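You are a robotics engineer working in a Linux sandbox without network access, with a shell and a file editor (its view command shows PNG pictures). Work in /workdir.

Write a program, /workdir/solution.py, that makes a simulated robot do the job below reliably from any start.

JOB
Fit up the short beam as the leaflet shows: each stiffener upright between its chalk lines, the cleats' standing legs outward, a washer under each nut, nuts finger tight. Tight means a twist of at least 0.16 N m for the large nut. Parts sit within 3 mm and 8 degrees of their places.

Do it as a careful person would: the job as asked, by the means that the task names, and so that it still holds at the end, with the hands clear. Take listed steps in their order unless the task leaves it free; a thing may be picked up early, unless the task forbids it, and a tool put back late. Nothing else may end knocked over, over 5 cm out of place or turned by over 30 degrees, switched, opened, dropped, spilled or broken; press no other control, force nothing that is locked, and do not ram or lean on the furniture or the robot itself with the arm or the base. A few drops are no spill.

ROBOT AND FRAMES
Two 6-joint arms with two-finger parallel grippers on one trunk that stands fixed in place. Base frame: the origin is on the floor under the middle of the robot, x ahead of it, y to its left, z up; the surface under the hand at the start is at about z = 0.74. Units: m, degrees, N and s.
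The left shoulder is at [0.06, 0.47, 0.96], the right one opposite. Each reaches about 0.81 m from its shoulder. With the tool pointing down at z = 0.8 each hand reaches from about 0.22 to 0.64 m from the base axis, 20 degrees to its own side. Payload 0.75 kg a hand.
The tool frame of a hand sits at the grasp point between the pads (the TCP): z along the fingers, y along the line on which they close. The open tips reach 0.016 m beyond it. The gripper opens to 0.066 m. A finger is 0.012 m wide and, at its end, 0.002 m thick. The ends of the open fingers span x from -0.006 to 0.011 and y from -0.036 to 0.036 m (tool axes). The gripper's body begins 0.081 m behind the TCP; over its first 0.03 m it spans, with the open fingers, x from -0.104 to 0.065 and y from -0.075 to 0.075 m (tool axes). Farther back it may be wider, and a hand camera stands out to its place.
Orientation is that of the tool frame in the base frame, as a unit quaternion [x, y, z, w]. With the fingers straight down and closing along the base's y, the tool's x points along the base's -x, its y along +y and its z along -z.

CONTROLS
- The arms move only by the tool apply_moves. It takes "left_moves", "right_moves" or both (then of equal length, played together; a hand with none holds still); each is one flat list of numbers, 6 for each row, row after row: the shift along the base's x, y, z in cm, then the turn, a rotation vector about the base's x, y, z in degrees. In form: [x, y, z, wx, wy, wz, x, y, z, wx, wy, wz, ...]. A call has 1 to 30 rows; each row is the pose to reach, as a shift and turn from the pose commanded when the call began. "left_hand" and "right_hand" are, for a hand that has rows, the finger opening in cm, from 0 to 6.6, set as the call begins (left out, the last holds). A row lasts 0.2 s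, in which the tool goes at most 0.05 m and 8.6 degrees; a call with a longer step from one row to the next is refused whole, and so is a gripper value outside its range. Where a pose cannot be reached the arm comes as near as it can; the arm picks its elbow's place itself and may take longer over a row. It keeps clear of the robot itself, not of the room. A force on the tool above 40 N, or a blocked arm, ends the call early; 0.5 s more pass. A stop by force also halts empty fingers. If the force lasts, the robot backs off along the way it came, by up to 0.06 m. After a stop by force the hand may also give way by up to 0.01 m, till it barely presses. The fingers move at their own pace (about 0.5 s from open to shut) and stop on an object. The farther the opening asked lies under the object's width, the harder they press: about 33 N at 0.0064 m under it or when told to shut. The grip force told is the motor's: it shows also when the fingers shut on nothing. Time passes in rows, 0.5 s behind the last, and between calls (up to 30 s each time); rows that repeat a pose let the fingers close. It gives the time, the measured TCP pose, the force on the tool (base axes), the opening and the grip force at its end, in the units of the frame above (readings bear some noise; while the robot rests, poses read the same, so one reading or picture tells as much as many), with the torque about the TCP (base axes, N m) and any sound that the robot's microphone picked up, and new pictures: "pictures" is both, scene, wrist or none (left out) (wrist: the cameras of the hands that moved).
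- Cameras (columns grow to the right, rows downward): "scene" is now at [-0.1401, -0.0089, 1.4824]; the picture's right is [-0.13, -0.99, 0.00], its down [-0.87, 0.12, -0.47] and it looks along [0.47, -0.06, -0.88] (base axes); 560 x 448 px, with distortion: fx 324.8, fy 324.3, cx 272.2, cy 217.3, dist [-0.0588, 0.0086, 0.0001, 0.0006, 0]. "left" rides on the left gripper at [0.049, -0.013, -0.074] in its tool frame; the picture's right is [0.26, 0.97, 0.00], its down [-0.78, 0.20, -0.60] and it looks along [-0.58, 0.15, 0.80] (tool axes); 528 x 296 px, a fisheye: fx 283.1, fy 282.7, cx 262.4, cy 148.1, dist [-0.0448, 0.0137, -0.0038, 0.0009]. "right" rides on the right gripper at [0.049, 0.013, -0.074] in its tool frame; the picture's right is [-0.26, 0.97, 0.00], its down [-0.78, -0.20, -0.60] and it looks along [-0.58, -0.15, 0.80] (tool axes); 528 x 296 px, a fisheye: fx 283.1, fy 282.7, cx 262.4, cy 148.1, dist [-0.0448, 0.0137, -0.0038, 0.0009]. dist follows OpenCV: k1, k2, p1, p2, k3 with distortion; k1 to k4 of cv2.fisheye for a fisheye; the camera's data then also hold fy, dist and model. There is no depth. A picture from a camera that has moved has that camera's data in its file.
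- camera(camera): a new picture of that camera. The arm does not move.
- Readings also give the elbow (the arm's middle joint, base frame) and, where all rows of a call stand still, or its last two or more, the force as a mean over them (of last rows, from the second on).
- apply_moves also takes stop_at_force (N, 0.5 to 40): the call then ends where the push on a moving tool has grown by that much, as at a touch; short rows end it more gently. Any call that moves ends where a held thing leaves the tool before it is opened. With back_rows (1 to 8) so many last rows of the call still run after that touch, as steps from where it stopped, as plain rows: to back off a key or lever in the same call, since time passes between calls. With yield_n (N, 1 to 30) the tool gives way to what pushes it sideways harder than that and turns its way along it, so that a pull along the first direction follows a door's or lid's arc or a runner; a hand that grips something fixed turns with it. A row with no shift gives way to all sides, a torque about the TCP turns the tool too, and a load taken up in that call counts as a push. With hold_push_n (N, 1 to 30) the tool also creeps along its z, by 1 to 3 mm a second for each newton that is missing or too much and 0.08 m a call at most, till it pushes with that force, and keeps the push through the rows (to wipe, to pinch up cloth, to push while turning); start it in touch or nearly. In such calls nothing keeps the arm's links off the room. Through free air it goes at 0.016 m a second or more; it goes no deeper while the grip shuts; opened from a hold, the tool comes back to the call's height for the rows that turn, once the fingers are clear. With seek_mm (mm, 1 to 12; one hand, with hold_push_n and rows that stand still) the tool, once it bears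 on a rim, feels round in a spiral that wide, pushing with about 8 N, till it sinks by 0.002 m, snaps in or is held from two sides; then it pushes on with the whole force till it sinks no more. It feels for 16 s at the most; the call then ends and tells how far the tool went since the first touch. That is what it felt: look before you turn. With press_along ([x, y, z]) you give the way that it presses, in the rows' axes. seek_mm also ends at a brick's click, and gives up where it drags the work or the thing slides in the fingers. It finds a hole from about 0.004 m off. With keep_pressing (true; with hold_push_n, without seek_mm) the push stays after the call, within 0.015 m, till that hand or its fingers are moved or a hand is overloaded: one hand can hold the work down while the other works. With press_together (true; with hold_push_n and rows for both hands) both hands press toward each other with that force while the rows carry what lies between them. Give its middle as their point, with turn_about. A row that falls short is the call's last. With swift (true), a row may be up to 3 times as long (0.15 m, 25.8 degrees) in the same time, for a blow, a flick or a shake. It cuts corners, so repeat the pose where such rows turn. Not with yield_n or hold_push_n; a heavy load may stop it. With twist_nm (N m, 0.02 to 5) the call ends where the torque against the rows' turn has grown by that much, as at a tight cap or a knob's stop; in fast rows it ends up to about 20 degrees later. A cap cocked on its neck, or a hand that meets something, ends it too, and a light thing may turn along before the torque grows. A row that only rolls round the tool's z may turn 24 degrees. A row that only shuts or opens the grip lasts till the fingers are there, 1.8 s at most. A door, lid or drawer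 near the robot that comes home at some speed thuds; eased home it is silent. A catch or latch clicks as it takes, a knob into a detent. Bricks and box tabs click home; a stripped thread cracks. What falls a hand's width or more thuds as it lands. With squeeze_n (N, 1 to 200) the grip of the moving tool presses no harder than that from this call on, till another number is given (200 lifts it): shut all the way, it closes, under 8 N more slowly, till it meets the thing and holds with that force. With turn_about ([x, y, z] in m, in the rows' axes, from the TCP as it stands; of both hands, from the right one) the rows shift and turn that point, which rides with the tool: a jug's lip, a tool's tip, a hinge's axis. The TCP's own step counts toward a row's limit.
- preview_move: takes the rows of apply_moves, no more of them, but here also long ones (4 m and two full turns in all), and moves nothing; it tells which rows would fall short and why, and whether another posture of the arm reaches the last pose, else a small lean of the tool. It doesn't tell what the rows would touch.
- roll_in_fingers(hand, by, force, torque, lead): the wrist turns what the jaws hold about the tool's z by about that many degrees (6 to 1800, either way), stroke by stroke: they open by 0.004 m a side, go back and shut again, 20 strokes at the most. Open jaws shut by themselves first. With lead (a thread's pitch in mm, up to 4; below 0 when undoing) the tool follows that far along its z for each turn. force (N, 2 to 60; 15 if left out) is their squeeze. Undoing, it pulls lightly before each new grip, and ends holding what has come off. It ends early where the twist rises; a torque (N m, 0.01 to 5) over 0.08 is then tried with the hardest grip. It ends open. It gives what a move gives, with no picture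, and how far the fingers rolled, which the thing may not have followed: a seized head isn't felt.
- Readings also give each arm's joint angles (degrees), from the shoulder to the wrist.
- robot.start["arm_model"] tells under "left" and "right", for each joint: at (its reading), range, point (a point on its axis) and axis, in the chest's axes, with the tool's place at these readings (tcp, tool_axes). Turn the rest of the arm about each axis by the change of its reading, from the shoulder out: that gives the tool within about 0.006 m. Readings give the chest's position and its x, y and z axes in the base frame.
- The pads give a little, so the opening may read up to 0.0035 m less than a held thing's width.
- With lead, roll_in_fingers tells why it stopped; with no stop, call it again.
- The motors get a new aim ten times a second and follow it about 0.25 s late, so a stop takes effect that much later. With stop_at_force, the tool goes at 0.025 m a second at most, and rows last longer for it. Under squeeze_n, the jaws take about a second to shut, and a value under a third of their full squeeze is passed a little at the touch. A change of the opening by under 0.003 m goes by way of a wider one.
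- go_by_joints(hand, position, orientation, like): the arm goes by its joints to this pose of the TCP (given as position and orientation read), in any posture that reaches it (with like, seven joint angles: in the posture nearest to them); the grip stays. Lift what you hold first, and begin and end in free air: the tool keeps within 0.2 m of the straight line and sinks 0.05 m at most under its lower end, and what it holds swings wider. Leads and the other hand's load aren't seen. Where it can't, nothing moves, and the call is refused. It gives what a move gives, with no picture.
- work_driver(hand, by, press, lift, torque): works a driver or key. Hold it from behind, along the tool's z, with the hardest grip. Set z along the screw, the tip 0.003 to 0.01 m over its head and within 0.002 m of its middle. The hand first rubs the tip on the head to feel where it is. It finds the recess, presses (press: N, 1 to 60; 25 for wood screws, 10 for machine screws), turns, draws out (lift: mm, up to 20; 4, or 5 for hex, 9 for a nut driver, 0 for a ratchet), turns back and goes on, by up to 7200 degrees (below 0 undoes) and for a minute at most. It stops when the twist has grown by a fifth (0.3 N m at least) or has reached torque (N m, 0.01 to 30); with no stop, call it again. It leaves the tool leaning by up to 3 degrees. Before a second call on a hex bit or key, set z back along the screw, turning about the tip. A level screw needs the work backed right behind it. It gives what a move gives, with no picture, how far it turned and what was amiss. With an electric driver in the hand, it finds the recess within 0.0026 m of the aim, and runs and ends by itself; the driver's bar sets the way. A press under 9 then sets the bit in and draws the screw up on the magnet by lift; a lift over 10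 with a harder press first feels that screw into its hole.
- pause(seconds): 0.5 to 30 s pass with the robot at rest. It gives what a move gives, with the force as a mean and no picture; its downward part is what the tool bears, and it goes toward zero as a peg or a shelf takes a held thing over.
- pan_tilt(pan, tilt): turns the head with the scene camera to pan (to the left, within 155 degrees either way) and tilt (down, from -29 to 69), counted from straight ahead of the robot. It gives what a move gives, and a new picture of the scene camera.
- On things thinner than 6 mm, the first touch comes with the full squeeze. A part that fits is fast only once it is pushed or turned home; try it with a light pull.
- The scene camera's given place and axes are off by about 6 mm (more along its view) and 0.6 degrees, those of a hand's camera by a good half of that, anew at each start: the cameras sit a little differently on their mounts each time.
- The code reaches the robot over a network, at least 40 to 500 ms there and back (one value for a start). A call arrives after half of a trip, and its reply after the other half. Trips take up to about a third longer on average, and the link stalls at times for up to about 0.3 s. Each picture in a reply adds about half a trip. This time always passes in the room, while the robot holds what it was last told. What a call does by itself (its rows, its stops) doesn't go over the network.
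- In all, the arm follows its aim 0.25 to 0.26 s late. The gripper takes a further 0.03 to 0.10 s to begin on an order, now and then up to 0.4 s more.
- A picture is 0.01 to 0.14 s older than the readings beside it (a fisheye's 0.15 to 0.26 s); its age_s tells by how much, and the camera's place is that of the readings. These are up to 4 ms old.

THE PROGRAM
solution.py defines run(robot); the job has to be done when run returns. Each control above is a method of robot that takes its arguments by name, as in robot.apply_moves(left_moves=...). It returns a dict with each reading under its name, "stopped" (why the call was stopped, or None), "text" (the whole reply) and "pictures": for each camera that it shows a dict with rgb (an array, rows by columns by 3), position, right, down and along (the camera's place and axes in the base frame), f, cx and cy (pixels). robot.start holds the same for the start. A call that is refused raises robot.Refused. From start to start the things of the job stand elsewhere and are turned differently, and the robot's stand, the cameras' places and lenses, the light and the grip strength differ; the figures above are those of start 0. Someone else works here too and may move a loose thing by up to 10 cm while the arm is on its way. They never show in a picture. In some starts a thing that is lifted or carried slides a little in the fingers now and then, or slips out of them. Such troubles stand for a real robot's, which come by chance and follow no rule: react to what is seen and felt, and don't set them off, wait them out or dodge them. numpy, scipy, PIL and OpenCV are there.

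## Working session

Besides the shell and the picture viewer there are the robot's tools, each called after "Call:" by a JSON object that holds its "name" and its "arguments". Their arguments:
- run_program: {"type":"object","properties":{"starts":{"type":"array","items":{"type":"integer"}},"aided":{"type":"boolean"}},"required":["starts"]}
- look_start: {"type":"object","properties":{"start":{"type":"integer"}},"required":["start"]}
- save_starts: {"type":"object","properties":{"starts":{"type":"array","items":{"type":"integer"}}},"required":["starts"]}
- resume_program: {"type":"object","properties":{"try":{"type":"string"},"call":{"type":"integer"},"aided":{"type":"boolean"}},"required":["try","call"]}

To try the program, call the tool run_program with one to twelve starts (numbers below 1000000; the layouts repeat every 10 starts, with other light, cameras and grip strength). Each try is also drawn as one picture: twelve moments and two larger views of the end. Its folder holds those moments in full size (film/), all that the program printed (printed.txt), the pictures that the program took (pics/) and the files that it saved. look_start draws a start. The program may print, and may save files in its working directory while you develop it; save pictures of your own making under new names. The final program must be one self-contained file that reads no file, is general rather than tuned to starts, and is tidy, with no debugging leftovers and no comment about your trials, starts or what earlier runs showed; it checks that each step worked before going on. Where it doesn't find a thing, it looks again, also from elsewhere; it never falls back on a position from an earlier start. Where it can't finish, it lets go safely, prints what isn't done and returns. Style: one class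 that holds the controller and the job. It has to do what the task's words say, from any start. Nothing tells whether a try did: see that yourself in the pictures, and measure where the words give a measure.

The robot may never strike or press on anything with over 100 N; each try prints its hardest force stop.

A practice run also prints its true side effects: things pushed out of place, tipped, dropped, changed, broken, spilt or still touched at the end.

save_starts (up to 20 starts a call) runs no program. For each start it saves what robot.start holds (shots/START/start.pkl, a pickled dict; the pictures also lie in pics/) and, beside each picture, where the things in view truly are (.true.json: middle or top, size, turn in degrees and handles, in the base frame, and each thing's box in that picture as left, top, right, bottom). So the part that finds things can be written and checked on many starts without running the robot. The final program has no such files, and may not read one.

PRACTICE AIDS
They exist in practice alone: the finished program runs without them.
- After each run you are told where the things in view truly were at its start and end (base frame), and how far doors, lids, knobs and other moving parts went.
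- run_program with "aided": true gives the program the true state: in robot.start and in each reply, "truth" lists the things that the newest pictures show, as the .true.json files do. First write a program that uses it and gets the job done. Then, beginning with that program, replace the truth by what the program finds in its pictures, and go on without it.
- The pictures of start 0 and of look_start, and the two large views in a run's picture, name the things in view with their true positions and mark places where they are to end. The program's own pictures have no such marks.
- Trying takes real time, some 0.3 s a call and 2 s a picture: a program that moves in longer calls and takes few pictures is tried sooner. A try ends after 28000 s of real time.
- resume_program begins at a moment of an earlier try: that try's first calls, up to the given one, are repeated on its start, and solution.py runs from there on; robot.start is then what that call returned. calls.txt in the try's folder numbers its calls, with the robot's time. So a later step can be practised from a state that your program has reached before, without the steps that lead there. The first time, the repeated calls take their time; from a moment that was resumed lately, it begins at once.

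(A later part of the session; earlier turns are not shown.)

```bash
cd /workdir; cat src/a_base.py src/b_shapes.py
```

```text
"""Fits up the short beam: stiffeners, cleats, washers and nuts, in the leaflet's order."""

from functools import lru_cache
from itertools import product
from types import SimpleNamespace

import cv2
import numpy as np
from scipy.optimize import linear_sum_assignment
from scipy.spatial import ConvexHull
from scipy.spatial.transform import Rotation

SIDE = {"left": 1, "right": -1}
UP = np.array([0.0, 0.0, 1.0])
DEG = np.pi / 180


# ---------------------------------------------------------------- poses (4 x 4 matrices)

def rot_x(a):
    c, s = np.cos(a), np.sin(a)
    return np.array([[1, 0, 0], [0, c, -s], [0, s, c]])


def rot_y(a):
    c, s = np.cos(a), np.sin(a)
    return np.array([[c, 0, s], [0, 1, 0], [-s, 0, c]])


def rot_z(a):
    c, s = np.cos(a), np.sin(a)
    return np.array([[c, -s, 0], [s, c, 0], [0, 0, 1]])


def frame(point=(0, 0, 0), axes=np.eye(3)):
    pose = np.eye(4)
    pose[:3, :3], pose[:3, 3] = axes, point
    return pose


def level(point, yaw=0.0):
    return frame(point, rot_z(yaw))


def pointing(point, heading=0.0, tilt=0.0, roll=0.0):
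    """A tool pose with the fingers down, their tips swung toward the heading by the tilt."""
    return frame(point, rot_z(heading) @ rot_x(roll) @ rot_y(np.pi - tilt))


def inverse(pose):
    return frame(-pose[:3, :3].T @ pose[:3, 3], pose[:3, :3].T)


def carry(pose, points):
    return np.asarray(points, float) @ pose[:3, :3].T + pose[:3, 3]


def shifted(pose, shift):
    return frame(pose[:3, 3] + shift, pose[:3, :3])


def turn_of(axes):
    return Rotation.from_matrix(axes).as_rotvec()


def twist(step):
    return frame(step[:3], Rotation.from_rotvec(step[3:]).as_matrix())


def untwist(pose):
    return np.r_[pose[:3, 3], turn_of(pose[:3, :3])]


def gap(start, end):
    """Shift and turn from one pose to another, in the axes in which both are given."""
    return np.r_[end[:3, 3] - start[:3, 3], turn_of(end[:3, :3] @ start[:3, :3].T)]


def moved(pose, step):
    return frame(pose[:3, 3] + step[:3], Rotation.from_rotvec(step[3:]).as_matrix() @ pose[:3, :3])


def between(start, end, stride, turn=6 * DEG):
    """Poses on the straight way from start (left out) to end."""
    step = gap(start, end)
    count = int(max(np.linalg.norm(step[:3]) / stride, np.linalg.norm(step[3:]) / turn)) + 1
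    return [moved(start, step * (i + 1) / count) for i in range(count)]


def adjoint(pose):
    axes = pose[:3, :3]
    return np.block([[axes, np.cross(pose[:3, 3], axes.T).T], [np.zeros((3, 3)), axes]])


def yaw_of(pose):
    return np.arctan2(pose[1, 0], pose[0, 0])


def heading_of(tool):
    return np.arctan2(-tool[0, 1], tool[1, 1])


def lean_of(pose):
    return np.arccos(np.clip(pose[2, 2], -1, 1))


def wrap(angle, period=2 * np.pi):
    return (angle + period / 2) % period - period / 2


def apart(a, b):
    """Level distance between two poses."""
    return np.linalg.norm(a[:2, 3] - b[:2, 3])


# ---------------------------------------------------------------- the arms

SHOULDER = {hand: np.array([0.06, 0.47 * side, 0.96]) for hand, side in SIDE.items()}
UPPER_ARM, FOREARM, WRIST_TO_TCP, REACH = np.array([0.05955, 0.0, 0.3]), 0.3, 0.1997, 0.602
TOOL_AXES = np.array([[0.0, 0, 1], [0, 1, 0], [-1, 0, 0]])
MOUNT = {"left": twist(np.array([0.04887, -0.01327, -0.0738, -0.54311, -0.4185, 1.26417])),
         "right": twist(np.array([0.04887, 0.01327, -0.0738, -0.44648, -0.58197, 1.7599]))}


def chain(hand, q):
    """The tool's pose at these joint angles, with a point on each joint's axis and the axes."""
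    waist = rot_z(q[0])
    upper = waist @ rot_y(q[1])
    fore = upper @ rot_y(q[2])
    pitch = fore @ rot_x(q[3]) @ rot_y(q[4])
    spin = pitch @ rot_x(q[5])
    shoulder = SHOULDER[hand]
    elbow = shoulder + upper @ UPPER_ARM
    wrist = elbow + fore[:, 0] * FOREARM
    tool = frame(wrist + spin[:, 0] * WRIST_TO_TCP, spin @ TOOL_AXES)
    points = np.array([shoulder, shoulder, elbow, wrist, wrist, wrist])
    axes = np.array([UP, waist[:, 1], waist[:, 1], fore[:, 0], pitch[:, 1], spin[:, 0]])
    return tool, points, axes


def forward(hand, q):
    return chain(hand, q)[0]


def jacobian(hand, q, about=None):
    tool, points, axes = chain(hand, q)
    return np.r_[np.cross(axes, (tool[:3, 3] if about is None else about) - points).T, axes.T]


def stretch(hand, tool):
    """Distance from the shoulder to the wrist."""
    return np.linalg.norm(tool[:3, 3] - tool[:3, 2] * WRIST_TO_TCP - SHOULDER[hand])


def solve_joints(hand, tool):
    """Joint angles for a tool pose, elbow up; beyond reach, those of the stretched arm."""
    wrist = tool[:3, 3] - tool[:3, 2] * WRIST_TO_TCP - SHOULDER[hand]
    upper = np.linalg.norm(UPPER_ARM)
    span = min(np.linalg.norm(wrist), upper + FOREARM - 0.002)
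    waist, rise = np.arctan2(wrist[1], wrist[0]), np.arctan2(wrist[2], np.hypot(*wrist[:2]))
    at_shoulder = np.arccos(np.clip((upper ** 2 + span ** 2 - FOREARM ** 2) / (2 * upper * span), -1, 1))
    at_wrist = np.arccos(np.clip((FOREARM ** 2 + span ** 2 - upper ** 2) / (2 * FOREARM * span), -1, 1))
    shoulder = np.arctan2(UPPER_ARM[2], UPPER_ARM[0]) - rise - at_shoulder
    rest = (rot_z(waist) @ rot_y(at_wrist - rise)).T @ tool[:3, :3] @ TOOL_AXES.T
    return np.array([waist, shoulder, at_wrist - rise - shoulder, np.arctan2(rest[1, 0], -rest[2, 0]),
                     np.arccos(np.clip(rest[0, 0], -1, 1)), np.arctan2(rest[0, 1], rest[0, 2])])


def read_pose(reply, hand):
    return frame(reply[hand + "_position"], Rotation.from_quat(reply[hand + "_orientation"]).as_matrix())


def read_joints(reply, hand):
    """The motors' angles, sharpened with the finer reading of the tool's position."""
    angles, side = np.radians(reply[hand + "_joint angles"]), SIDE[hand]
    q = np.array([-side * angles[0], angles[1], angles[3] - np.pi / 2, -side * angles[4], angles[5],
                  -side * angles[6]])
    trust = np.r_[[1 / 0.00007] * 3, [1 / 0.0012] * 3]
    rows = jacobian(hand, q) * trust[:, None]
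    miss = gap(forward(hand, q), read_pose(reply, hand)) * trust
    return q + np.linalg.solve(rows.T @ rows + np.eye(6) / 0.001 ** 2, rows.T @ miss)


def rest_band(hand, q, load):
    """How far each joint rests from its aim after turning forward (row 0) or backward (row 1)."""
    tool, points, axes = chain(hand, q)
    shoulder, elbow, wrist = points[1:4]
    masses = [(1, (shoulder + elbow) / 2, 0.8), (2, 0.55 * elbow + 0.45 * wrist, 0.35),
              (3, 0.1 * elbow + 0.9 * wrist, 0.4), (5, tool[:3, 3] - 0.125 * tool[:3, 2], 0.6)]
    own = sum(np.where(np.arange(6) <= last, (axes * np.cross(at - points, -9.81 * mass * UP)).sum(1), 0)
              for last, at, mass in masses)
    held = (axes * np.cross(tool[:3, 3] - points, -9.81 * load * UP)).sum(1)
    sag = np.array([0, 0.23, 0.13, 0, 0, 0]) * own + np.array([0, 0.23, 0.25, 0.5, 0.5, 0]) * held
    friction = np.array([0.18, 0.65, 0.3, 0.2, 0.22, 0.24]) + np.array([0, 0.088, 0.07, 0, 0, 0]) * np.abs(own + held)
    return np.array([sag - friction, sag + friction]) * DEG


def to_polar(hand, tool):
    """A tool pose as the wrist's radius and bearing from the shoulder, height, heading from the bearing, tilt, roll."""
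    x, y, _ = tool[:3, 3] - tool[:3, 2] * WRIST_TO_TCP - SHOULDER[hand]
    bearing, axes = np.arctan2(y, x), tool[:3, :3]
    return np.array([np.hypot(x, y), bearing, tool[2, 3], wrap(heading_of(tool) - bearing),
                     np.arctan2(-axes[2, 0], -axes[2, 2]), np.arcsin(axes[2, 1])])


def from_polar(hand, polar, reach=0.598):
    """The pose for these polar values, drawn in toward the shoulder where it is out of reach."""
    radius, bearing, height, heading, tilt, roll = polar
    tool = pointing((0, 0, height), bearing + heading, tilt, roll)
    wrist = tool[:3, 3] - tool[:3, 2] * WRIST_TO_TCP - SHOULDER[hand]
    radius = min(radius, np.sqrt(reach ** 2 - wrist[2] ** 2))
    return shifted(tool, (radius * rot_z(bearing)[:, 0] - wrist) * (1, 1, 0))


# ---------------------------------------------------------------- shapes of the things
# An edge is a table of samples: place (3), step to the next sample (3), is-a-bright-line, weight.
# A solid is a convex body with its planes and corners. A post is a cylinder, whose outline depends on the view.

def line(a, b, step=0.003, bright=False, weight=1.0):
    a, b = np.array(a, float), np.array(b, float)
    count = max(2, round(np.linalg.norm(b - a) / step))
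    places = a + np.outer((np.arange(count) + 0.5) / count, b - a)
    return np.c_[places, np.tile(np.r_[(b - a) / count, bright, weight], (count, 1))]


def path(corners, closed=False, **style):
    corners = list(corners) + [corners[0]] * closed
    return np.vstack([line(a, b, **style) for a, b in zip(corners, corners[1:])])


def ring(centre, radius, count=24, axes=(0, 1), weight=1.0):
    angle = (np.arange(count) + 0.5) * 2 * np.pi / count
    u, v = np.eye(3)[list(axes)]
    out = np.outer(np.cos(angle), u) + np.outer(np.sin(angle), v)
    ahead = np.outer(-np.sin(angle), u) + np.outer(np.cos(angle), v)
    return np.c_[np.array(centre) + radius * out, ahead * radius * 2 * np.pi / count, np.tile([0, weight], (count, 1))]


def solid(planes, corners):
    return SimpleNamespace(planes=planes, corners=corners, low=corners.min(0), high=corners.max(0))


def hull(corners):
    body = ConvexHull(np.array(corners, float))
    distinct = np.unique(np.round(body.equations, 6), axis=0, return_index=True)[1]
    return solid(body.equations[distinct], body.points[body.vertices])


def box(low, high):
    return hull(list(product(*zip(low, high))))


def drum(x, y, radius, low, high):
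    return hull([(x + radius * np.cos(a), y + radius * np.sin(a), z)
                 for a in np.arange(16) * np.pi / 8 for z in (low, high)])


def rectangle(half_x, half_y, z):
    return [(-half_x, -half_y, z), (half_x, -half_y, z), (half_x, half_y, z), (-half_x, half_y, z)]


def wire(body, step):
    """Points along the edges of a solid."""
    faces = ConvexHull(body.corners).simplices
    pairs = {tuple(sorted((face[i], face[i - 1]))) for face in faces for i in range(3)}
    return np.vstack([body.corners] + [line(*body.corners[list(pair)], step)[:, :3] for pair in sorted(pairs)])


def shape(edges=(), solids=(), posts=(), step=None):
    """With a step, the shape also gets points to test against the solids of others."""
    return SimpleNamespace(edges=np.vstack([np.zeros((0, 8)), *edges]), solids=list(solids), posts=list(posts),
                           points=np.vstack([wire(body, step) for body in solids]) if step else None)


def placed(thing, pose):
    return [solid(body.planes @ inverse(pose), carry(pose, body.corners)) for body in thing.solids]


def depth_in(body, points):
    """How deep points lie in a solid; below zero outside."""
    return -(points @ body.planes[:, :3].T + body.planes[:, 3]).max(1)


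def joined(thing, other, pose):
    """One shape of a thing and another that stands at this pose in its frame."""
    edges = np.c_[carry(pose, other.edges[:, :3]), other.edges[:, 3:6] @ pose[:3, :3].T, other.edges[:, 6:]]
    return shape([thing.edges, edges], thing.solids + placed(other, pose), thing.posts)


def clearance(thing, pose, solids, enough=0.012):
    points, back, least = carry(pose, thing.points), inverse(pose), enough
    low, high = points.min(0) - enough, points.max(0) + enough
    for body in solids:
        if (body.low < high).all() and (body.high > low).all():
            corners = carry(back, body.corners)
            near = points[((points > body.low - enough) & (points < body.high + enough)).all(1)]
            least = min(least, -depth_in(body, near).max(initial=-enough),
                        *(-depth_in(own, corners).max() for own in thing.solids))
    return least


# The beam's frame lies under its middle, on the bearers, with y along it.
BENCH_Z, BEARER, FLANGE_TOP, WEB_TOP, STUD_TOP = 0.74, 0.012, 0.082, 0.0435, 0.0684
HALF_LENGTH, HALF_OUTER, HALF_INNER = 0.2, 0.08, 0.0726
STUD_X, STUD_Y, CHALK_Y = 0.028, 0.15, 0.045


def beam_shape():
    end, outer, inner, fillet = HALF_LENGTH, HALF_OUTER, HALF_INNER, 0.0053
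    edges, posts = [], []
    solids = [box((-inner, -end, FLANGE_TOP - WEB_TOP), (inner, end, WEB_TOP))]
    for a in (-1, 1):
        solids += [box((a * inner, -end, 0), (a * outer, end, FLANGE_TOP)),
                   box((-0.1, a * 0.08, -BEARER), (0.1, a * 0.12, 0))]
        for x, z, weight in ((outer, FLANGE_TOP, 1), (inner, FLANGE_TOP, 1), (outer, 0, 0.5),
                             (inner, WEB_TOP + fillet, 0.5)):
            edges.append(line((a * x, -end, z), (a * x, end, z), 0.004, weight=weight))
        edges.append(line((-0.066, a * end, WEB_TOP), (0.066, a * end, WEB_TOP)))
        for b in (-1, 1):
            chalk, x, y = a * CHALK_Y + b * 0.0075, a * STUD_X, b * STUD_Y
            edges += [line((a * outer, b * end, 0), (a * outer, b * end, FLANGE_TOP)),
                      line((a * inner, b * end, WEB_TOP + fillet), (a * inner, b * end, FLANGE_TOP)),
                      line((-0.06, chalk, WEB_TOP), (0.06, chalk, WEB_TOP), bright=True),
                      line((a * inner, chalk, FLANGE_TOP), (a * outer, chalk, FLANGE_TOP), bright=True),
                      path([(a * 0.083, b * 0.08, 0), (a * 0.1, b * 0.08, 0), (a * 0.1, b * 0.12, 0),
                            (a * 0.083, b * 0.12, 0)], weight=0.4),
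                      ring((x, y, STUD_TOP), 0.00592, weight=2)]
            solids.append(drum(x, y, 0.008, WEB_TOP, STUD_TOP - 0.001))
            posts.append((np.array([x, y, WEB_TOP]), np.array([x, y, STUD_TOP - 0.002]), 0.008))
    return shape(edges, solids, posts)


# The frame of any other thing lies in the middle of its underside.
PLATE_HALF, PLATE_THICK, PLATE_TALL = 0.072, 0.008, 0.038
CLEAT_BACK, CLEAT_HALF, CLEAT_TALL, CLEAT_THICK, CLEAT_HOLE_X = 0.0375, 0.055, 0.05, 0.006, -0.0125
WASHER_RADIUS, WASHER_THICK = 0.015, 0.004
NUT_FLATS, NUT_TALL, PITCH = 0.024, 0.013, 0.002
SLOT_Z, PEG_Z, PEGS_X = 0.003, 0.016, (np.arange(4) - 1.5) * 0.054


def plate_shape(snipe=0.008):
    a, b, top = PLATE_HALF, PLATE_THICK / 2, PLATE_TALL
    profile = [(-a, top), (-a, snipe), (snipe - a, 0), (a - snipe, 0), (a, snipe), (a, top)]
    edges = [path([(x, y, z) for x, z in profile], closed=True) for y in (-b, b)]
    edges += [line((x, -b, top), (x, b, top), 0.0015, weight=2) for x in (-a, a)]
    return shape(edges, [hull([(x, y, z) for x, z in profile for y in (-b, b)])], step=0.005)


def cleat_shape(bore=0.0089, hole_z=0.0314):
    """The standing leg is at the +x end."""
    back, half, tall, thick = CLEAT_BACK, CLEAT_HALF, CLEAT_TALL, CLEAT_THICK
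    profile = [(-back, 0), (-back, thick), (back - thick, thick), (back - thick, tall), (back, tall), (back, 0)]
    edges = [path([(x, y, z) for x, z in profile], closed=True) for y in (-half, half)]
    edges += [line((x, -half, z), (x, half, z), weight=0.6 if z == 0 else 1) for x, z in profile]
    for y in (-STUD_X, STUD_X):
        edges.append(ring((CLEAT_HOLE_X, y, thick), bore, weight=2))
        edges += [ring((x, y, hole_z), bore, axes=(1, 2), weight=0.6) for x in (back - thick, back)]
    legs = [box((-back, -half, 0), (back, half, thick)), box((back - thick, -half, 0), (back, half, tall))]
    return shape(edges, legs, step=0.005)


def washer_shape(bore=0.0086):
    top = WASHER_THICK
    return shape([ring((0, 0, top), WASHER_RADIUS, 40), ring((0, 0, top), bore, 28),
                  ring((0, 0, 0), WASHER_RADIUS, 40, weight=0.7)], [drum(0, 0, WASHER_RADIUS, 0, top)], step=0.02)


def nut_shape(bore=0.008):
    """A flat faces along x."""
    corners = [(NUT_FLATS / np.sqrt(3) * np.cos(a), NUT_FLATS / np.sqrt(3) * np.sin(a))
               for a in (np.arange(6) + 0.5) * np.pi / 3]
    edges = [path([(x, y, z) for x, y in corners], closed=True, step=0.002) for z in (0, NUT_TALL)]
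    edges += [line((x, y, 0), (x, y, NUT_TALL), 0.002) for x, y in corners]
    edges.append(ring((0, 0, NUT_TALL), bore, weight=0.6))
    return shape(edges, [hull([(x, y, z) for x, y in corners for z in (0, NUT_TALL)])], step=0.007)


def lugs(start, end, half):
    return [path([(a * start, -half, 0.0013), (a * end, -half, 0.0013), (a * end, half, 0.0013),
                  (a * start, half, 0.0013)]) for a in (-1, 1)]


def holder_shape(long=0.0807, half=0.0152, top=0.012):
    edges = [path(rectangle(long, half, top), closed=True), *lugs(long, 0.0947, half)]
    edges += [line((-long, y, 0), (long, y, 0), weight=0.5) for y in (-half, half)]
    return shape(edges, [box((-long, -half, 0), (long, half, top)), box((-0.095, -half, 0), (0.095, half, 0.002))])


def rack_shape(long=0.1, half=0.0165, top=0.004):
    edges = [path(rectangle(long, half, top), closed=True), *lugs(long, 0.1145, half)]
    edges += [ring((x, 0, PEG_Z + WASHER_THICK), 0.008, 12) for x in PEGS_X]
    posts = [drum(x, 0, 0.0115, top, PEG_Z) for x in PEGS_X]
    return shape(edges, [box((-0.115, -half, 0), (0.115, half, top))] + posts)


def leaflet_shape(half=0.2125, foot=-0.0893, head=0.06, top=0.266):
    """The sheet leans back toward +x."""
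    sheet = [(foot, -half, 0), (head, -half, top), (head, half, top), (foot, half, 0)]
    return shape([path(sheet, closed=True, step=0.006)], [hull(sheet + [(0.1, -0.1, 0), (0.1, 0.1, 0)])])


SHAPES = {"beam": beam_shape(), "holder": holder_shape(), "rack": rack_shape(), "leaflet": leaflet_shape(),
          "stiffener": plate_shape(), "cleat": cleat_shape(), "washer": washer_shape(), "nut": nut_shape()}
SHAPES["full holder"] = joined(SHAPES["holder"], SHAPES["stiffener"], level((0, 0, SLOT_Z)))
PERIOD = {"beam": 180, "full holder": 180, "rack": 180, "leaflet": 360, "stiffener": 180, "cleat": 360, "washer": 10,
          "nut": 60}
TONE = {"nut": (0, 0.62), "full holder": (1.2, np.inf), "rack": (1.2, np.inf)}
PLATFORM = box((-0.3, -0.7, 0.7), (0.184, 0.7, 0.862))


def part_kind(seats, width, opening, release, mass, tips, lead, entry, probe, hover):
    """Seats are in the beam's frame. The fingertips reach down to tips, and lead ahead of the middle when tilted.
    Coming down, the part first meets the beam at entry over its seat, and is surely in after a further probe."""
    return SimpleNamespace(**locals())


STUDS = [(a * STUD_X, b * STUD_Y) for b in (1, -1) for a in (1, -1)]
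KINDS = {
    "stiffener": part_kind([level((0, a * CHALK_Y, WEB_TOP)) for a in (1, -1)], width=PLATE_THICK, opening=0.026,
                           release=0.02, mass=0.34, tips=0.014, lead=0.01, entry=FLANGE_TOP - WEB_TOP, probe=0.013, hover=0.05),
    "cleat": part_kind([level((0, a * (STUD_Y - CLEAT_HOLE_X), WEB_TOP), a * np.pi / 2) for a in (1, -1)],
                       width=CLEAT_THICK, opening=0.026, release=0.02, mass=0.6, tips=0.02, lead=0.012, entry=STUD_TOP - WEB_TOP,
                       probe=0.01, hover=0.048),
    "washer": part_kind([level((x, y, WEB_TOP + CLEAT_THICK)) for x, y in STUDS], width=2 * WASHER_RADIUS,
                        opening=0.04, release=0.034, mass=0.0, tips=-0.004, lead=0.008, entry=STUD_TOP - WEB_TOP - CLEAT_THICK,
                        probe=0.009, hover=0.035),
    "nut": part_kind([level((x, y, WEB_TOP + CLEAT_THICK + WASHER_THICK)) for x, y in STUDS], width=NUT_FLATS,
                     opening=0.036, release=0.032, mass=0.0, tips=0.0035, lead=0.007,
                     entry=STUD_TOP - WEB_TOP - CLEAT_THICK - WASHER_THICK, probe=0.003, hover=0.032)}


def grip_pose(kind, tilt, tips, along=0.0, turn=0):
    """The tool's pose in the frame of a part that it holds."""
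    lean, heading = np.sin(tilt * DEG), (turn + 90 * (kind in ("cleat", "nut"))) * DEG
    middle = np.array([CLEAT_BACK - CLEAT_THICK / 2 if kind == "cleat" else 0, 0, tips + max(0.011 * lean, -0.006 * lean)])
    middle += along * rot_z(heading - wrap(turn * DEG, np.pi) * (kind == "cleat"))[:, 0]
    tool = pointing(middle, heading, tilt * DEG)
    return shifted(tool, rot_z(heading)[:, 0] * KINDS[kind].lead * lean - TIP * tool[:3, 2])


def grips_for(kind, on_bench=False, dragging=False):
    """The grips worth trying on a kind of part. One that only drags it may be off centre and askew."""
    facts, tilts = KINDS[kind], (0, 10, -10, 20, -20, 25, 30, 33, 36, 40, 43, 46, 50)
    offsets, turns = {"stiffener": ((0, -0.01, -0.02), (0,)), "cleat": ((0, -0.008), (0, 180))}.get(kind, ((0,), (0,)))
    if kind == "washer" and on_bench:
        tilts = tilts[:4]
    elif dragging:
        tilts = (0, -15, 15, 25, 35, 45)
        offsets, turns = {"stiffener": ((0, -0.03, 0.03), (0,)), "nut": ((0, -0.003), (0, 15, 30, 45)),
                          "cleat": ((0, -0.025, 0.025, -0.042, 0.042), (0, 180, 25, -25, 155, 205))}[kind]
    grips = []
    for hand, tilt, along, turn in product(SIDE, tilts, offsets, turns):
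        tips = 0.0005 if kind == "washer" and on_bench else facts.tips + 0.006 * (kind == "stiffener" and tilt > 42)
        cost = (tilt / 40) ** 2 + abs(along) * (15 if dragging else 60) + (turn % 180 > 0)
        grips.append(SimpleNamespace(hand=hand, cost=cost, pose=grip_pose(kind, tilt, tips, along, turn),
                                     opening=facts.opening + 0.012 * (kind == "cleat" and turn % 180 > 0)))
    return grips


def on_nut(way, point, turn):
    """The tool's pose on a nut at a point. Beyond the way's plain turns it rolls about its own z instead."""
    grip, plain = way.grip.pose, np.clip(turn, *way.turns)
    middle = frame(carry(inverse(grip), NUT_TALL / 2 * UP))
    return level(point, plain) @ grip @ middle @ level((0, 0, 0), (turn - plain) / grip[2, 2]) @ inverse(middle)


# The hand in the tool frame; a finger's y counts outward from the jaw's face.
TIP = 0.016


def on_finger(points, side, opening):
    return np.array([(x, side * (opening / 2 + y), z) for x, y, z in points])


@lru_cache(maxsize=64)
def finger_shape(opening):
    """The fingers as the hand's camera sees them."""
    far_edge = [(-0.0009, 0.0001, 0.014), (-0.0103, 0.0027, -0.012), (-0.0204, 0.0055, -0.04)]
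    back_edge = [(0.01, 0.003, 0.014), (0.0125, 0.0087, 0.001), (0.0151, 0.0144, -0.012), (0.0184, 0.021, -0.028)]
    tip_edge = [(0.0104, 0, 0.0162), (-0.0001, -0.0001, 0.016)]
    window_edge = [(0.0037, 0.00185, -0.0026), (0.0115, 0.0061, -0.0435)]
    blade = tip_edge + far_edge + back_edge + [(0.0104, 0.002, TIP), (0, 0.002, TIP), (-0.0103, 0.0144, -0.012),
                                               (0.021, 0.0257, -0.04), (0.0204, 0.0055, -0.038),
                                               (-0.0204, 0.0257, -0.04)]
    heel = [(x, y, z) for x, z in ((0.021, -0.039), (0.031, -0.048), (0.033, -0.056), (0.028, -0.068),
                                   (-0.029, -0.068), (-0.0204, -0.039)) for y in (0.0055, 0.031)]
    edges, bodies = [], []
    for side in (-1, 1):
        edges += [path(on_finger(tip_edge, side, opening), step=0.0013, weight=2)]
        edges += [path(on_finger(points, side, opening), step=0.002) for points in (far_edge, back_edge, window_edge)]
        bodies += [wire(hull(on_finger(points, side, opening)), 0.005) for points in (blade, heel)]
    return shape(edges), bodies


@lru_cache(maxsize=64)
def hand_shape(hand, opening):
    """The room that the hand takes: fingers, rail, camera, housing and wrist."""
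    outline = ((-0.006, TIP, 0, 0.002), (0.011, TIP, 0, 0.002), (-0.022, -0.04, 0.004, 0.026),
               (0.032, -0.049, 0.005, 0.028), (-0.025, -0.08, 0.005, 0.03), (0.028, -0.08, 0.005, 0.03))
    finger = [(x, y, z) for x, z, *sides in outline for y in sides]
    camera = [(x, MOUNT[hand][1, 3] * 1.15 + y, z) for y in (-0.01, 0.01)
              for x, z in ((0.02, -0.085), (0.053, -0.071), (0.066, -0.082), (0.06, -0.097), (0.02, -0.105))]
    solids = [hull(on_finger(finger, side, opening)) for side in (-1, 1)]
    solids += [hull(camera), box((-0.024, -0.075, -0.11), (0.024, 0.075, -0.078)),
               box((-0.104, -0.035, -0.135), (-0.02, 0.035, -0.095)), box((-0.035, -0.035, -0.23), (0.035, 0.035, -0.1))]
    return shape(solids=solids, step=0.007)
```

```bash
cd /workdir; cat src/d_control.py src/g_handle.py
```

```text
# ---------------------------------------------------------------- the controller and the job

PARKED = {hand: pointing((0.25, 0.47 * side, 1.02)) for hand, side in SIDE.items()}
SAFE_HEIGHT, PRESS = 0.11, 0.006
TIGHT, WRIST_FRICTION = 0.24, 0.03
VIEWS = [(-0.12, 0.17, 0.23, -25, 10, 0.066), (-0.07, 0.2, 0.18, -80, 0, 0.045), (-0.1, 0.12, 0.15, 20, 15, 0.066),
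         (-0.12, 0.1, 0.18, -30, -15, 0.03), (-0.03, 0.15, 0.135, -45, 20, 0.066)]


def cheapest(options):
    return min(options, key=lambda option: option.cost, default=None)


class BeamFitter:
    """Finds the parts, moves the arms by what the hand cameras see, and fits up the beam."""

    def __init__(self, robot):
        self.robot, self.reply = robot, robot.start
        self.arms = {hand: SimpleNamespace(
            aim=read_pose(robot.start, hand), aim_known=False, opening=0.066, part=None, hold=None, load=0.0,
            trim=np.zeros((2, 6)), offsets=np.zeros(6), mount=np.eye(4), slack=np.zeros(6)) for hand in SIDE}
        self.beam, self.beam_guess, self.bench, self.sightings, self.things = None, None, None, [], []
        self.searched, self.inspected = False, False
        self.faults = RuntimeError, ValueError, cv2.error, robot.Refused
        self.errors, self.doubt = np.zeros(30), np.diag(self.error_priors() ** 2)

    # ------------------------------------------------------------ calibration

    @staticmethod
    def error_priors():
        """Likely sizes of the errors: the beam's pose, then each arm's joints and camera mount."""
        arm = np.r_[np.array([1.2, 1.0, 1.0, 2.5, 2.0, 3.0]) * DEG, [0.0025] * 3, [0.25 * DEG] * 3]
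        return np.r_[0.008, 0.008, 0.003, 0.05 * DEG, 0.05 * DEG, 1 * DEG, arm, arm]

    @staticmethod
    def slots(hand):
        first = 6 if hand == "left" else 18
        return slice(first, first + 6), slice(first + 6, first + 12)

    def camera_pose(self, hand, q, told, slack=0.0):
        arm = self.arms[hand]
        return forward(hand, q + arm.offsets + slack) @ inverse(forward(hand, q)) @ told @ arm.mount

    def predict(self, hand, q, told):
        """How the camera should see the beam (the fingers, if q is None), and the errors' effect on that."""
        joints, mount = self.slots(hand)
        arm, effect = self.arms[hand], np.zeros((6, 30))
        if q is None:
            view = inverse(MOUNT[hand] @ arm.mount)
        else:
            view = inverse(self.camera_pose(hand, q, told)) @ self.beam
            effect[:, :6] = np.eye(6)
            back = np.kron(np.eye(2), self.beam[:3, :3].T)
            effect[:, joints] = -back @ jacobian(hand, q + arm.offsets, self.beam[:3, 3])
        effect[:, mount] = -adjoint(inverse(view))
        return view, effect

    def calibrate(self):
        """Least squares over all sightings for the beam's pose, the joints' offsets and the camera mounts."""
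        prior, before = np.diag(self.error_priors() ** -2.0), self.beam
        for _ in range(3):
            normal, pull = prior.copy(), -prior @ self.errors
            for hand, q, told, seen, info in self.sightings:
                view, effect = self.predict(hand, q, told)
                miss = untwist(inverse(view) @ seen)
                weighted = effect.T @ info / np.sqrt(1 + miss @ info @ miss / 20)
                normal, pull = normal + weighted @ effect, pull + weighted @ miss
            self.doubt = np.linalg.inv(normal)
            self.errors = self.errors + self.doubt @ pull
            self.beam = self.beam_guess @ twist(self.errors[:6])
            for hand, arm in self.arms.items():
                joints, mount = self.slots(hand)
                arm.offsets, arm.mount = self.errors[joints], twist(self.errors[mount])
        for thing in self.things:
            thing.pose = self.beam @ inverse(before) @ thing.pose

    def record(self, hand, q, told, seen, info, play):
        """Keeps a sighting, trusted no further than the play (a spread) that the model leaves out."""
        info = 0.4 * info
        info = info - info @ play @ np.linalg.solve(np.eye(play.shape[1]) + play.T @ info @ play, play.T @ info)
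        self.sightings.append((hand, q, told, seen, info))
        self.calibrate()

    def sight_fingers(self, hand, pic):
        view, effect = self.predict(hand, None, None)
        play = spread_of((0.0002, 0.0005, 0.0003), 0.1)
        spread = np.linalg.cholesky(effect @ self.doubt @ effect.T + play @ play.T)
        bare = SimpleNamespace(**{**vars(pic), "pose": np.eye(4), "free": np.ones_like(pic.free)})
        fit = search(bare, finger_shape(round(self.arms[hand].opening, 4))[0], view, spread)
        if fit and fit.share > 0.75:
            self.record(hand, None, None, fit.pose, fit.info, play)
        return fit

    def sight_beam(self, hand, pic):
        """Finds the camera's true pose from the beam; a hand without a load learns from it for good."""
        arm, q = self.arms[hand], self.joints(hand)
        view, effect = self.predict(hand, q, pic.told)
        bend = np.array([0.04, 0.04, 0.05, 0.1, 0.1, 0.1]) * DEG * (1 + 5 * arm.load)
        play = effect[:, self.slots(hand)[0]] * bend
        spread = np.linalg.cholesky(effect @ self.doubt @ effect.T + play @ play.T)
        fit = search(pic, SHAPES["beam"], pic.pose @ view, spread, self.solids(fixed=False), tries=6)
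        if not fit or fit.size < 25 or fit.share < 0.6:
            return None
        seen = inverse(pic.pose) @ fit.pose
        if not arm.load:
            self.record(hand, q, pic.told, seen, fit.info, play)
            view = self.predict(hand, q, pic.told)[0]
        weighted = play.T @ fit.info * 0.4
        arm.slack = bend * np.linalg.solve(np.eye(6) + weighted @ play, weighted @ untwist(inverse(view) @ seen))
        pic.pose = self.camera_pose(hand, q, pic.told, arm.slack)
        return fit

    def hand_picture(self, hand):
        """The hand's newest picture with its true pose, the fingers masked out."""
        if hand not in self.reply.get("pictures", {}):
            self.reply = {**self.reply, **self.robot.camera(camera=hand)}
        arm, pic = self.arms[hand], picture(self.reply["pictures"][hand])
        pic.pose = self.camera_pose(hand, self.joints(hand), pic.told, arm.slack)
        for body in finger_shape(round(self.reply[hand + "_grip_width"], 3))[1]:
            cover(pic, carry(inverse(MOUNT[hand] @ arm.mount), body))
        return pic

    def learn_arm(self, hand):
        """Looks at the beam and the fingers from several postures."""
        side, seen = SIDE[hand], 0
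        for x, y, z, heading, tilt, opening in VIEWS:
            goal = pointing(self.beam[:3, 3] + (x, side * y, z), side * heading * DEG, tilt * DEG)
            self.move(hand, from_polar(hand, to_polar(hand, goal), 0.58), opening=opening, look=True)
            self.sight_fingers(hand, self.hand_picture(hand))
            seen += bool(self.sight_beam(hand, self.hand_picture(hand)))
        return seen >= 3

    # ------------------------------------------------------------ motion

    def joints(self, hand):
        return read_joints(self.reply, hand)

    def tool(self, hand):
        """Where the tool truly is."""
        arm = self.arms[hand]
        return forward(hand, self.joints(hand) + arm.offsets + arm.slack)

    def motor_angles(self, hand, tool):
        arm = self.arms[hand]
        return solve_joints(hand, tool) - arm.offsets - arm.slack

    def resting_aim(self, hand, q):
        """The aim at which the arm rests at these angles; after a stop the robot sets about the same."""
        return forward(hand, q - rest_band(hand, q, self.arms[hand].load).mean(0))

    def send(self, hand, aims, opening=None, look=False, swift=False, **options):
        """Plays the aims row by row. Returns why they were stopped, or None."""
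        arm, rows, last = self.arms[hand], [], self.arms[hand].aim
        pace, options = (3, {**options, "swift": True}) if swift else (1, options)
        for aim in aims:
            rows += between(last, aim, 0.048 * pace, 8.3 * DEG * pace)
            last = aim
        while rows:
            count = next((i for i, row in enumerate(rows[:30]) if np.linalg.norm(gap(arm.aim, row)[3:]) > 2.7), 30)
            part, rows = rows[:count], rows[count:]
            call = {hand + "_moves": [float(value) for row in part
                                      for value in gap(arm.aim, row) * np.repeat([100, 1 / DEG], 3)], **options}
            if opening is not None:
                call[hand + "_hand"], arm.opening, opening = round(100 * opening, 2), opening, None
            if look and not rows:
                call["pictures"] = "wrist"
            self.reply = self.robot.apply_moves(**call)
            arm.aim = part[-1]
            stop = self.reply["stopped"] or next((key for key in self.reply if "out of reach" in key), None)
            if stop:
                arm.aim, arm.aim_known = self.resting_aim(hand, self.joints(hand)), False
                return stop
        return None

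    def follow(self, hand, poses, opening=None, wait=0, look=False, free=True, **options):
        """Leads the tool through these true poses, each joint's aim set ahead by its sag and friction.
        In free air it learns from where the arm ends up, and a stop is a fault; otherwise the stop is returned."""
        arm, start = self.arms[hand], self.joints(hand)
        track = np.array([start] + [self.motor_angles(hand, pose) for pose in poses])
        low, high = rest_band(hand, start, arm.load) + arm.trim
        place = np.clip((start - solve_joints(hand, arm.aim) - low) / (high - low), 0.15, 0.85)
        aims, turned = [arm.aim] * wait, start.copy()
        for previous, q in zip(track, track[1:]):
            going = np.abs(q - turned) > (0.03 if free else 0.12) * DEG
            new_place = np.where(going, q < turned, place)
            if np.abs(new_place - place)[1:3].max() > 0.4:
                low, high = rest_band(hand, previous, arm.load) + arm.trim
                aims.append(forward(hand, previous - low - new_place * (high - low)))
            place, turned = new_place, np.where(going, q, turned)
            low, high = rest_band(hand, q, arm.load) + arm.trim
            aims.append(forward(hand, q - low - place * (high - low)))
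        stop = self.send(hand, aims + aims[-1:] * (free + look), opening, look, **options)
        if free and stop:
            raise RuntimeError(f"the {hand} arm's move ended early: {stop}")
        if free:
            miss, lever = gap(poses[-1], self.tool(hand))[:3], jacobian(hand, track[-1])[:3, :3]
            share = np.linalg.solve(lever.T @ lever + 0.006 * np.eye(3), lever.T @ miss)
            for joint in np.flatnonzero(np.isin(place[:3], (0, 1)) & (np.linalg.norm(miss) < 0.008)):
                arm.trim[int(place[joint]), joint] += 0.35 * share[joint]
            arm.trim += np.outer([-0.5, 0.5], np.maximum(arm.trim[0] - arm.trim[1] - 0.6 * (high - low), 0))
        return stop

    def move(self, hand, goal, stride=0.03, **options):
        return self.follow(hand, between(self.tool(hand), goal, stride), **options)

    def settle(self, hand, goal, within=0.0007, tries=4):
        """Creeps onto a pose in free air."""
        for _ in range(tries):
            miss = gap(self.tool(hand), goal)
            if np.linalg.norm(miss[:3] * (1, 1, 0.5)) < within and np.linalg.norm(miss[3:]) < 0.7 * DEG:
                return
            self.follow(hand, [goal])

    def relax(self, hand, opening):
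        """Lets the arm bear only itself and press on nothing, then opens the fingers."""
        arm = self.arms[hand]
        arm.load = 0.0
        self.send(hand, [self.resting_aim(hand, self.joints(hand))])
        self.send(hand, [arm.aim], opening)

    def jump(self, hand, goal):
        """Goes to a pose by the joints, after which the arm's aim is known exactly."""
        arm, aim = self.arms[hand], self.resting_aim(hand, self.motor_angles(hand, goal))
        self.reply = self.robot.go_by_joints(hand=hand, position=aim[:3, 3].tolist(),
                                             orientation=Rotation.from_matrix(aim[:3, :3]).as_quat().tolist(),
                                             like=list(self.reply[hand + "_joint angles"]))
        arm.aim_known = not self.reply["stopped"]
        arm.aim = aim if arm.aim_known else self.resting_aim(hand, self.joints(hand))

    def bulk(self, hand):
        """The shapes that go with the hand, and their poses in the tool frame."""
        arm = self.arms[hand]
        if arm.part:
            return [(hand_shape(hand, KINDS[arm.part.kind].width), np.eye(4)), (SHAPES[arm.part.kind], arm.hold)]
        return [(hand_shape(hand, round(arm.opening, 3)), np.eye(4))]

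    def aloft(self, hand, tool):
        """The pose raised, if need be, till the hand and its load are above all that lies on the bench."""
        lowest = min(carry(tool @ pose, thing.points)[:, 2].min() for thing, pose in self.bulk(hand))
        return shifted(tool, max(self.beam[2, 3] + SAFE_HEIGHT - lowest, 0) * UP)

    def travel(self, hand, goal, **options):
        """Rises, swings round the shoulder clear of the leaflet, and comes down on the goal."""
        arm, start = self.arms[hand], self.tool(hand)
        first, last = (to_polar(hand, self.aloft(hand, pose)) for pose in (start, goal))
        way = last - first
        count = int(max(np.linalg.norm(way[:3] * (1, max(first[0], last[0]), 1)) / 0.035,
                        np.hypot(way[1] + way[3], way[4]) / (7.5 * DEG))) + 2
        tall = [PLATFORM] + [body for thing in self.things if thing.kind == "leaflet"
                             for body in placed(SHAPES["leaflet"], thing.pose)]
        swings = []
        for pull, lift in ((0, 0), (0.04, 0), (0, 0.04), (0.08, 0.03), (0.14, 0.06)):
            swing = [from_polar(hand, first + way * share + np.sin(np.pi * share) * np.array([-pull, 0, lift, 0, 0, 0]))
                     for share in np.linspace(0, 1, count + 1)]
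            swing = [from_polar(hand, to_polar(hand, self.aloft(hand, pose))) for pose in swing]
            room = min(clearance(thing, tool @ pose, tall) for tool in swing[1:-1] for thing, pose in self.bulk(hand))
            swings.append((room, swing))
            if room > 0.01:
                break
        swing = max(swings, key=lambda option: option[0])[1]
        poses = between(start, swing[0], 0.03)
        if not arm.aim_known:
            self.follow(hand, poses, free=False)
            self.jump(hand, swing[0])
            poses = []
        self.follow(hand, poses + swing + between(swing[-1], goal, 0.03), **options)

    def park(self, hand):
        if np.linalg.norm(self.tool(hand)[:3, 3] - PARKED[hand][:3, 3]) > 0.03:
            self.travel(hand, PARKED[hand])

    # ------------------------------------------------------------ handling

    def use(self, hand):
        """Makes room for a hand by parking the other."""
        self.park("left" if hand == "right" else "right")

    def view_of(self, hand, tool, back):
        """A free pose drawn back along the fingers, from which the camera sees the place between them."""
        view, solids = tool @ frame((0, 0, -back)), self.solids()
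        while self.room(hand, round(self.arms[hand].opening, 3), view, solids) < 0.005:
            view = shifted(view, 0.005 * UP)
        return from_polar(hand, to_polar(hand, view), REACH)

    def reach_for(self, part, way):
        """Closes in on a part, looking as it goes. Returns False if the part lies otherwise than planned for."""
        hand, grip, planned = way.grip.hand, inverse(part.pose) @ way.tool, inverse(self.beam) @ part.pose
        self.use(hand)
        for step, back in enumerate((0.075, 0.035, 0.035)[part.seen_close:]):
            before = inverse(self.beam) @ part.pose
            go = self.move if step else self.travel
            go(hand, self.view_of(hand, part.pose @ grip, back), opening=way.grip.opening, look=True)
            pic = self.look(hand)
            if not self.sight_part(pic, part, 0.012 if part.seen_close else 0.02):
                self.forget(part)
                self.notice(pic, part.kind)
                return False
            change = untwist(inverse(planned) @ inverse(self.beam) @ part.pose)
            if np.linalg.norm(change[:2]) > 0.008 or abs(change[5]) > 6 * DEG:
                return False
            tool = part.pose @ grip
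            if self.strain(hand, tool) > 1.1 or self.room(hand, way.grip.opening, tool, self.solids()) < 0.001:
                return False
            if back < 0.05 and apart(before, inverse(self.beam) @ part.pose) < 0.004:
                break
        self.move(hand, tool @ frame((0, 0, -0.012)), 0.015)
        self.move(hand, tool, 0.004)
        self.settle(hand, tool, 0.001, 2)
        if np.linalg.norm(gap(self.tool(hand), tool)[:3]) > 0.003:
            self.seen_anew(part)
            raise RuntimeError(f"the hand did not get to the {part.kind}")
        return True

    @staticmethod
    def seen_anew(part):
        part.seen_close = False

    def gripping(self, hand, kind):
        width = self.reply[hand + "_grip_width"]
        return KINDS[kind].width - 0.004 < width < KINDS[kind].width * 1.16 + 0.001

    def grasp(self, part, grip):
        hand, arm = grip.hand, self.arms[grip.hand]
        self.send(hand, [arm.aim], 0.0)
        if not self.gripping(hand, part.kind):
            self.seen_anew(part)
            raise RuntimeError(f"the fingers missed the {part.kind}")
        turn = wrap(yaw_of(inverse(part.pose) @ self.tool(hand) @ inverse(grip.pose)), PERIOD[part.kind] * DEG)
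        lying = part.pose @ level((0, 0, 0), yaw_of(inverse(part.pose) @ self.tool(hand) @ inverse(grip.pose)) - turn)
        off = untwist(inverse(self.tool(hand)) @ lying @ grip.pose) * (1, 0, 1, 0, 1, 0)
        arm.part, arm.hold, part.holder = part, twist(off) @ inverse(grip.pose), None

    def let_go(self, hand, opening):
        """Opens without a jerk, notes where the part was left, and draws back for a look at it."""
        arm = self.arms[hand]
        part, pose = arm.part, self.tool(hand) @ arm.hold
        self.relax(hand, opening)
        part.pose, arm.part = level(pose[:3, 3], yaw_of(pose)), None
        self.move(hand, self.view_of(hand, self.tool(hand), 0.04), 0.012, look=True)
        return self.look(hand)

    def tool_for(self, hand, pose, planned):
        """The tool's pose that brings the held part to a pose, as near upright as room and reach allow."""
        arm = self.arms[hand]
        error = gap(planned @ arm.hold, pose)[3:]
        if arm.part.kind in ("washer", "nut"):
            error = np.cross((planned @ arm.hold)[:3, 2], UP)
        options = []
        for share in (1, 0.5, 0):
            tool = moved(planned, np.r_[0, 0, 0, error * share])
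            tool = shifted(tool, pose[:3, 3] - (tool @ arm.hold)[:3, 3])
            if np.linalg.norm(error) * (1 - share) < 4 * DEG:
                room = self.room(hand, KINDS[arm.part.kind].release, tool, self.solids())
                cost = max(self.strain(hand, tool, 0.02) - 1, 0) * 3 + max(0.002 - room, 0) * 500 + (1 - share) / 10
                options.append(SimpleNamespace(tool=tool, cost=cost))
        if cheapest(options).cost > 2:
            raise RuntimeError(f"the {arm.part.kind} has slid too far in the fingers")
        return cheapest(options).tool

    def drag(self, hand, goal):
        arm = self.arms[hand]
        self.move(hand, shifted(self.tool(hand), (goal - self.tool(hand))[:3, 3] * (1, 1, 0)), 0.008, free=False)
        self.seen_anew(arm.part)
        self.let_go(hand, KINDS[arm.part.kind].opening + 0.006)

    def set_down(self, hand, put, grip):
        """Puts the held part on the bench."""
        arm, pose = self.arms[hand], put @ inverse(grip.pose)
        part, arm.load = arm.part, KINDS[arm.part.kind].mass
        self.travel(hand, shifted(put, 0.025 * UP), look=True)
        self.look(hand)
        tool = self.tool_for(hand, pose, put)
        self.move(hand, shifted(tool, 0.006 * UP), 0.01)
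        self.move(hand, shifted(tool, -0.002 * UP), 0.003, free=False)
        pic = self.let_go(hand, KINDS[part.kind].opening)
        part.pose = level((*part.pose[:2, 3], pose[2, 3]), yaw_of(part.pose))
        if not self.sight_part(pic, part):
            self.seen_anew(part)

    def insert(self, hand, seat, put, grip):
        """Carries the held part over its seat and lowers it till it is home; it feels round if it stands on top."""
        arm, kind = self.arms[hand], self.arms[hand].part.kind
        facts, put, arm.load = KINDS[kind], inverse(self.beam) @ put, KINDS[kind].mass
        last = (put @ inverse(grip.pose))[2, 3] - seat[2, 3]

        def at(height):
            planned = self.beam @ put
            return shifted(self.tool_for(hand, planned @ inverse(grip.pose), planned), (height - last) * UP)

        def lower(height, stride, nudge=0.0):
            """Gives how far off its seat the part has ended."""
            self.move(hand, shifted(at(height), nudge), stride, free=False)
            if not self.gripping(hand, kind):
                raise RuntimeError(f"the {kind} slipped out")
            return gap(at(0), self.tool(hand))[:3]

        self.travel(hand, at(facts.hover + 0.008), look=True)
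        self.look(hand)
        inside = max(facts.entry - facts.probe, last)
        for x, y in ((0, 0), (0, 0), (1, 0), (-1, 0), (0, 1), (0, -1), (2, 0), (-2, 0)):
            nudge = 0.0022 * np.array([x, y * (kind != "stiffener"), 0])
            self.move(hand, shifted(at(facts.entry + 0.006), nudge), 0.012, look=True)
            self.look(hand)
            self.settle(hand, shifted(at(facts.entry + 0.004), nudge))
            off = lower(inside - 0.004 * (kind == "nut"), 0.003, nudge)
            if off[2] - inside + (np.linalg.norm(off[:2]) + 0.001) * (kind == "nut") < 0.004:
                break
            self.move(hand, shifted(self.tool(hand), 0.008 * UP), 0.008, free=False)
        else:
            raise RuntimeError(f"the {kind} would not go in")
        for _ in range(5 if last < inside - 0.001 else 0):
            lower(last + 0.005, 0.005)
            off = lower(last - 0.001, 0.002)
            if off[2] > last + 0.002:
                off = lower(last - 0.003, 0.002)
            if kind != "stiffener" or abs(off[1]) < 0.0012:
                break

    def is_seated(self, pic, part, seat):
        """Measures a part against its seat."""
        kind, goal = part.kind, self.beam @ seat
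        goal = goal @ level((0, 0, 0), yaw_of(part.pose) - yaw_of(goal) - wrap(yaw_of(part.pose) - yaw_of(goal),
                                                                                 PERIOD[kind] * DEG))
        shift = {"stiffener": (0.0005, 0.002, 0.001), "cleat": (0.001, 0.001, 0.002)}.get(kind, (0.0006, 0.0006, 0.003))
        fit = search(pic, SHAPES[kind], goal, spread_of(shift, (1, 1, 1.5)), self.solids(part))
        if not fit or fit.share < 0.6:
            return False
        part.pose, error = fit.pose, untwist(inverse(goal) @ fit.pose)
        if kind == "washer":
            return error[2] < 0.012
        return np.linalg.norm(error[:3]) < 0.0021 and np.linalg.norm(error[3:]) < 4 * DEG
```

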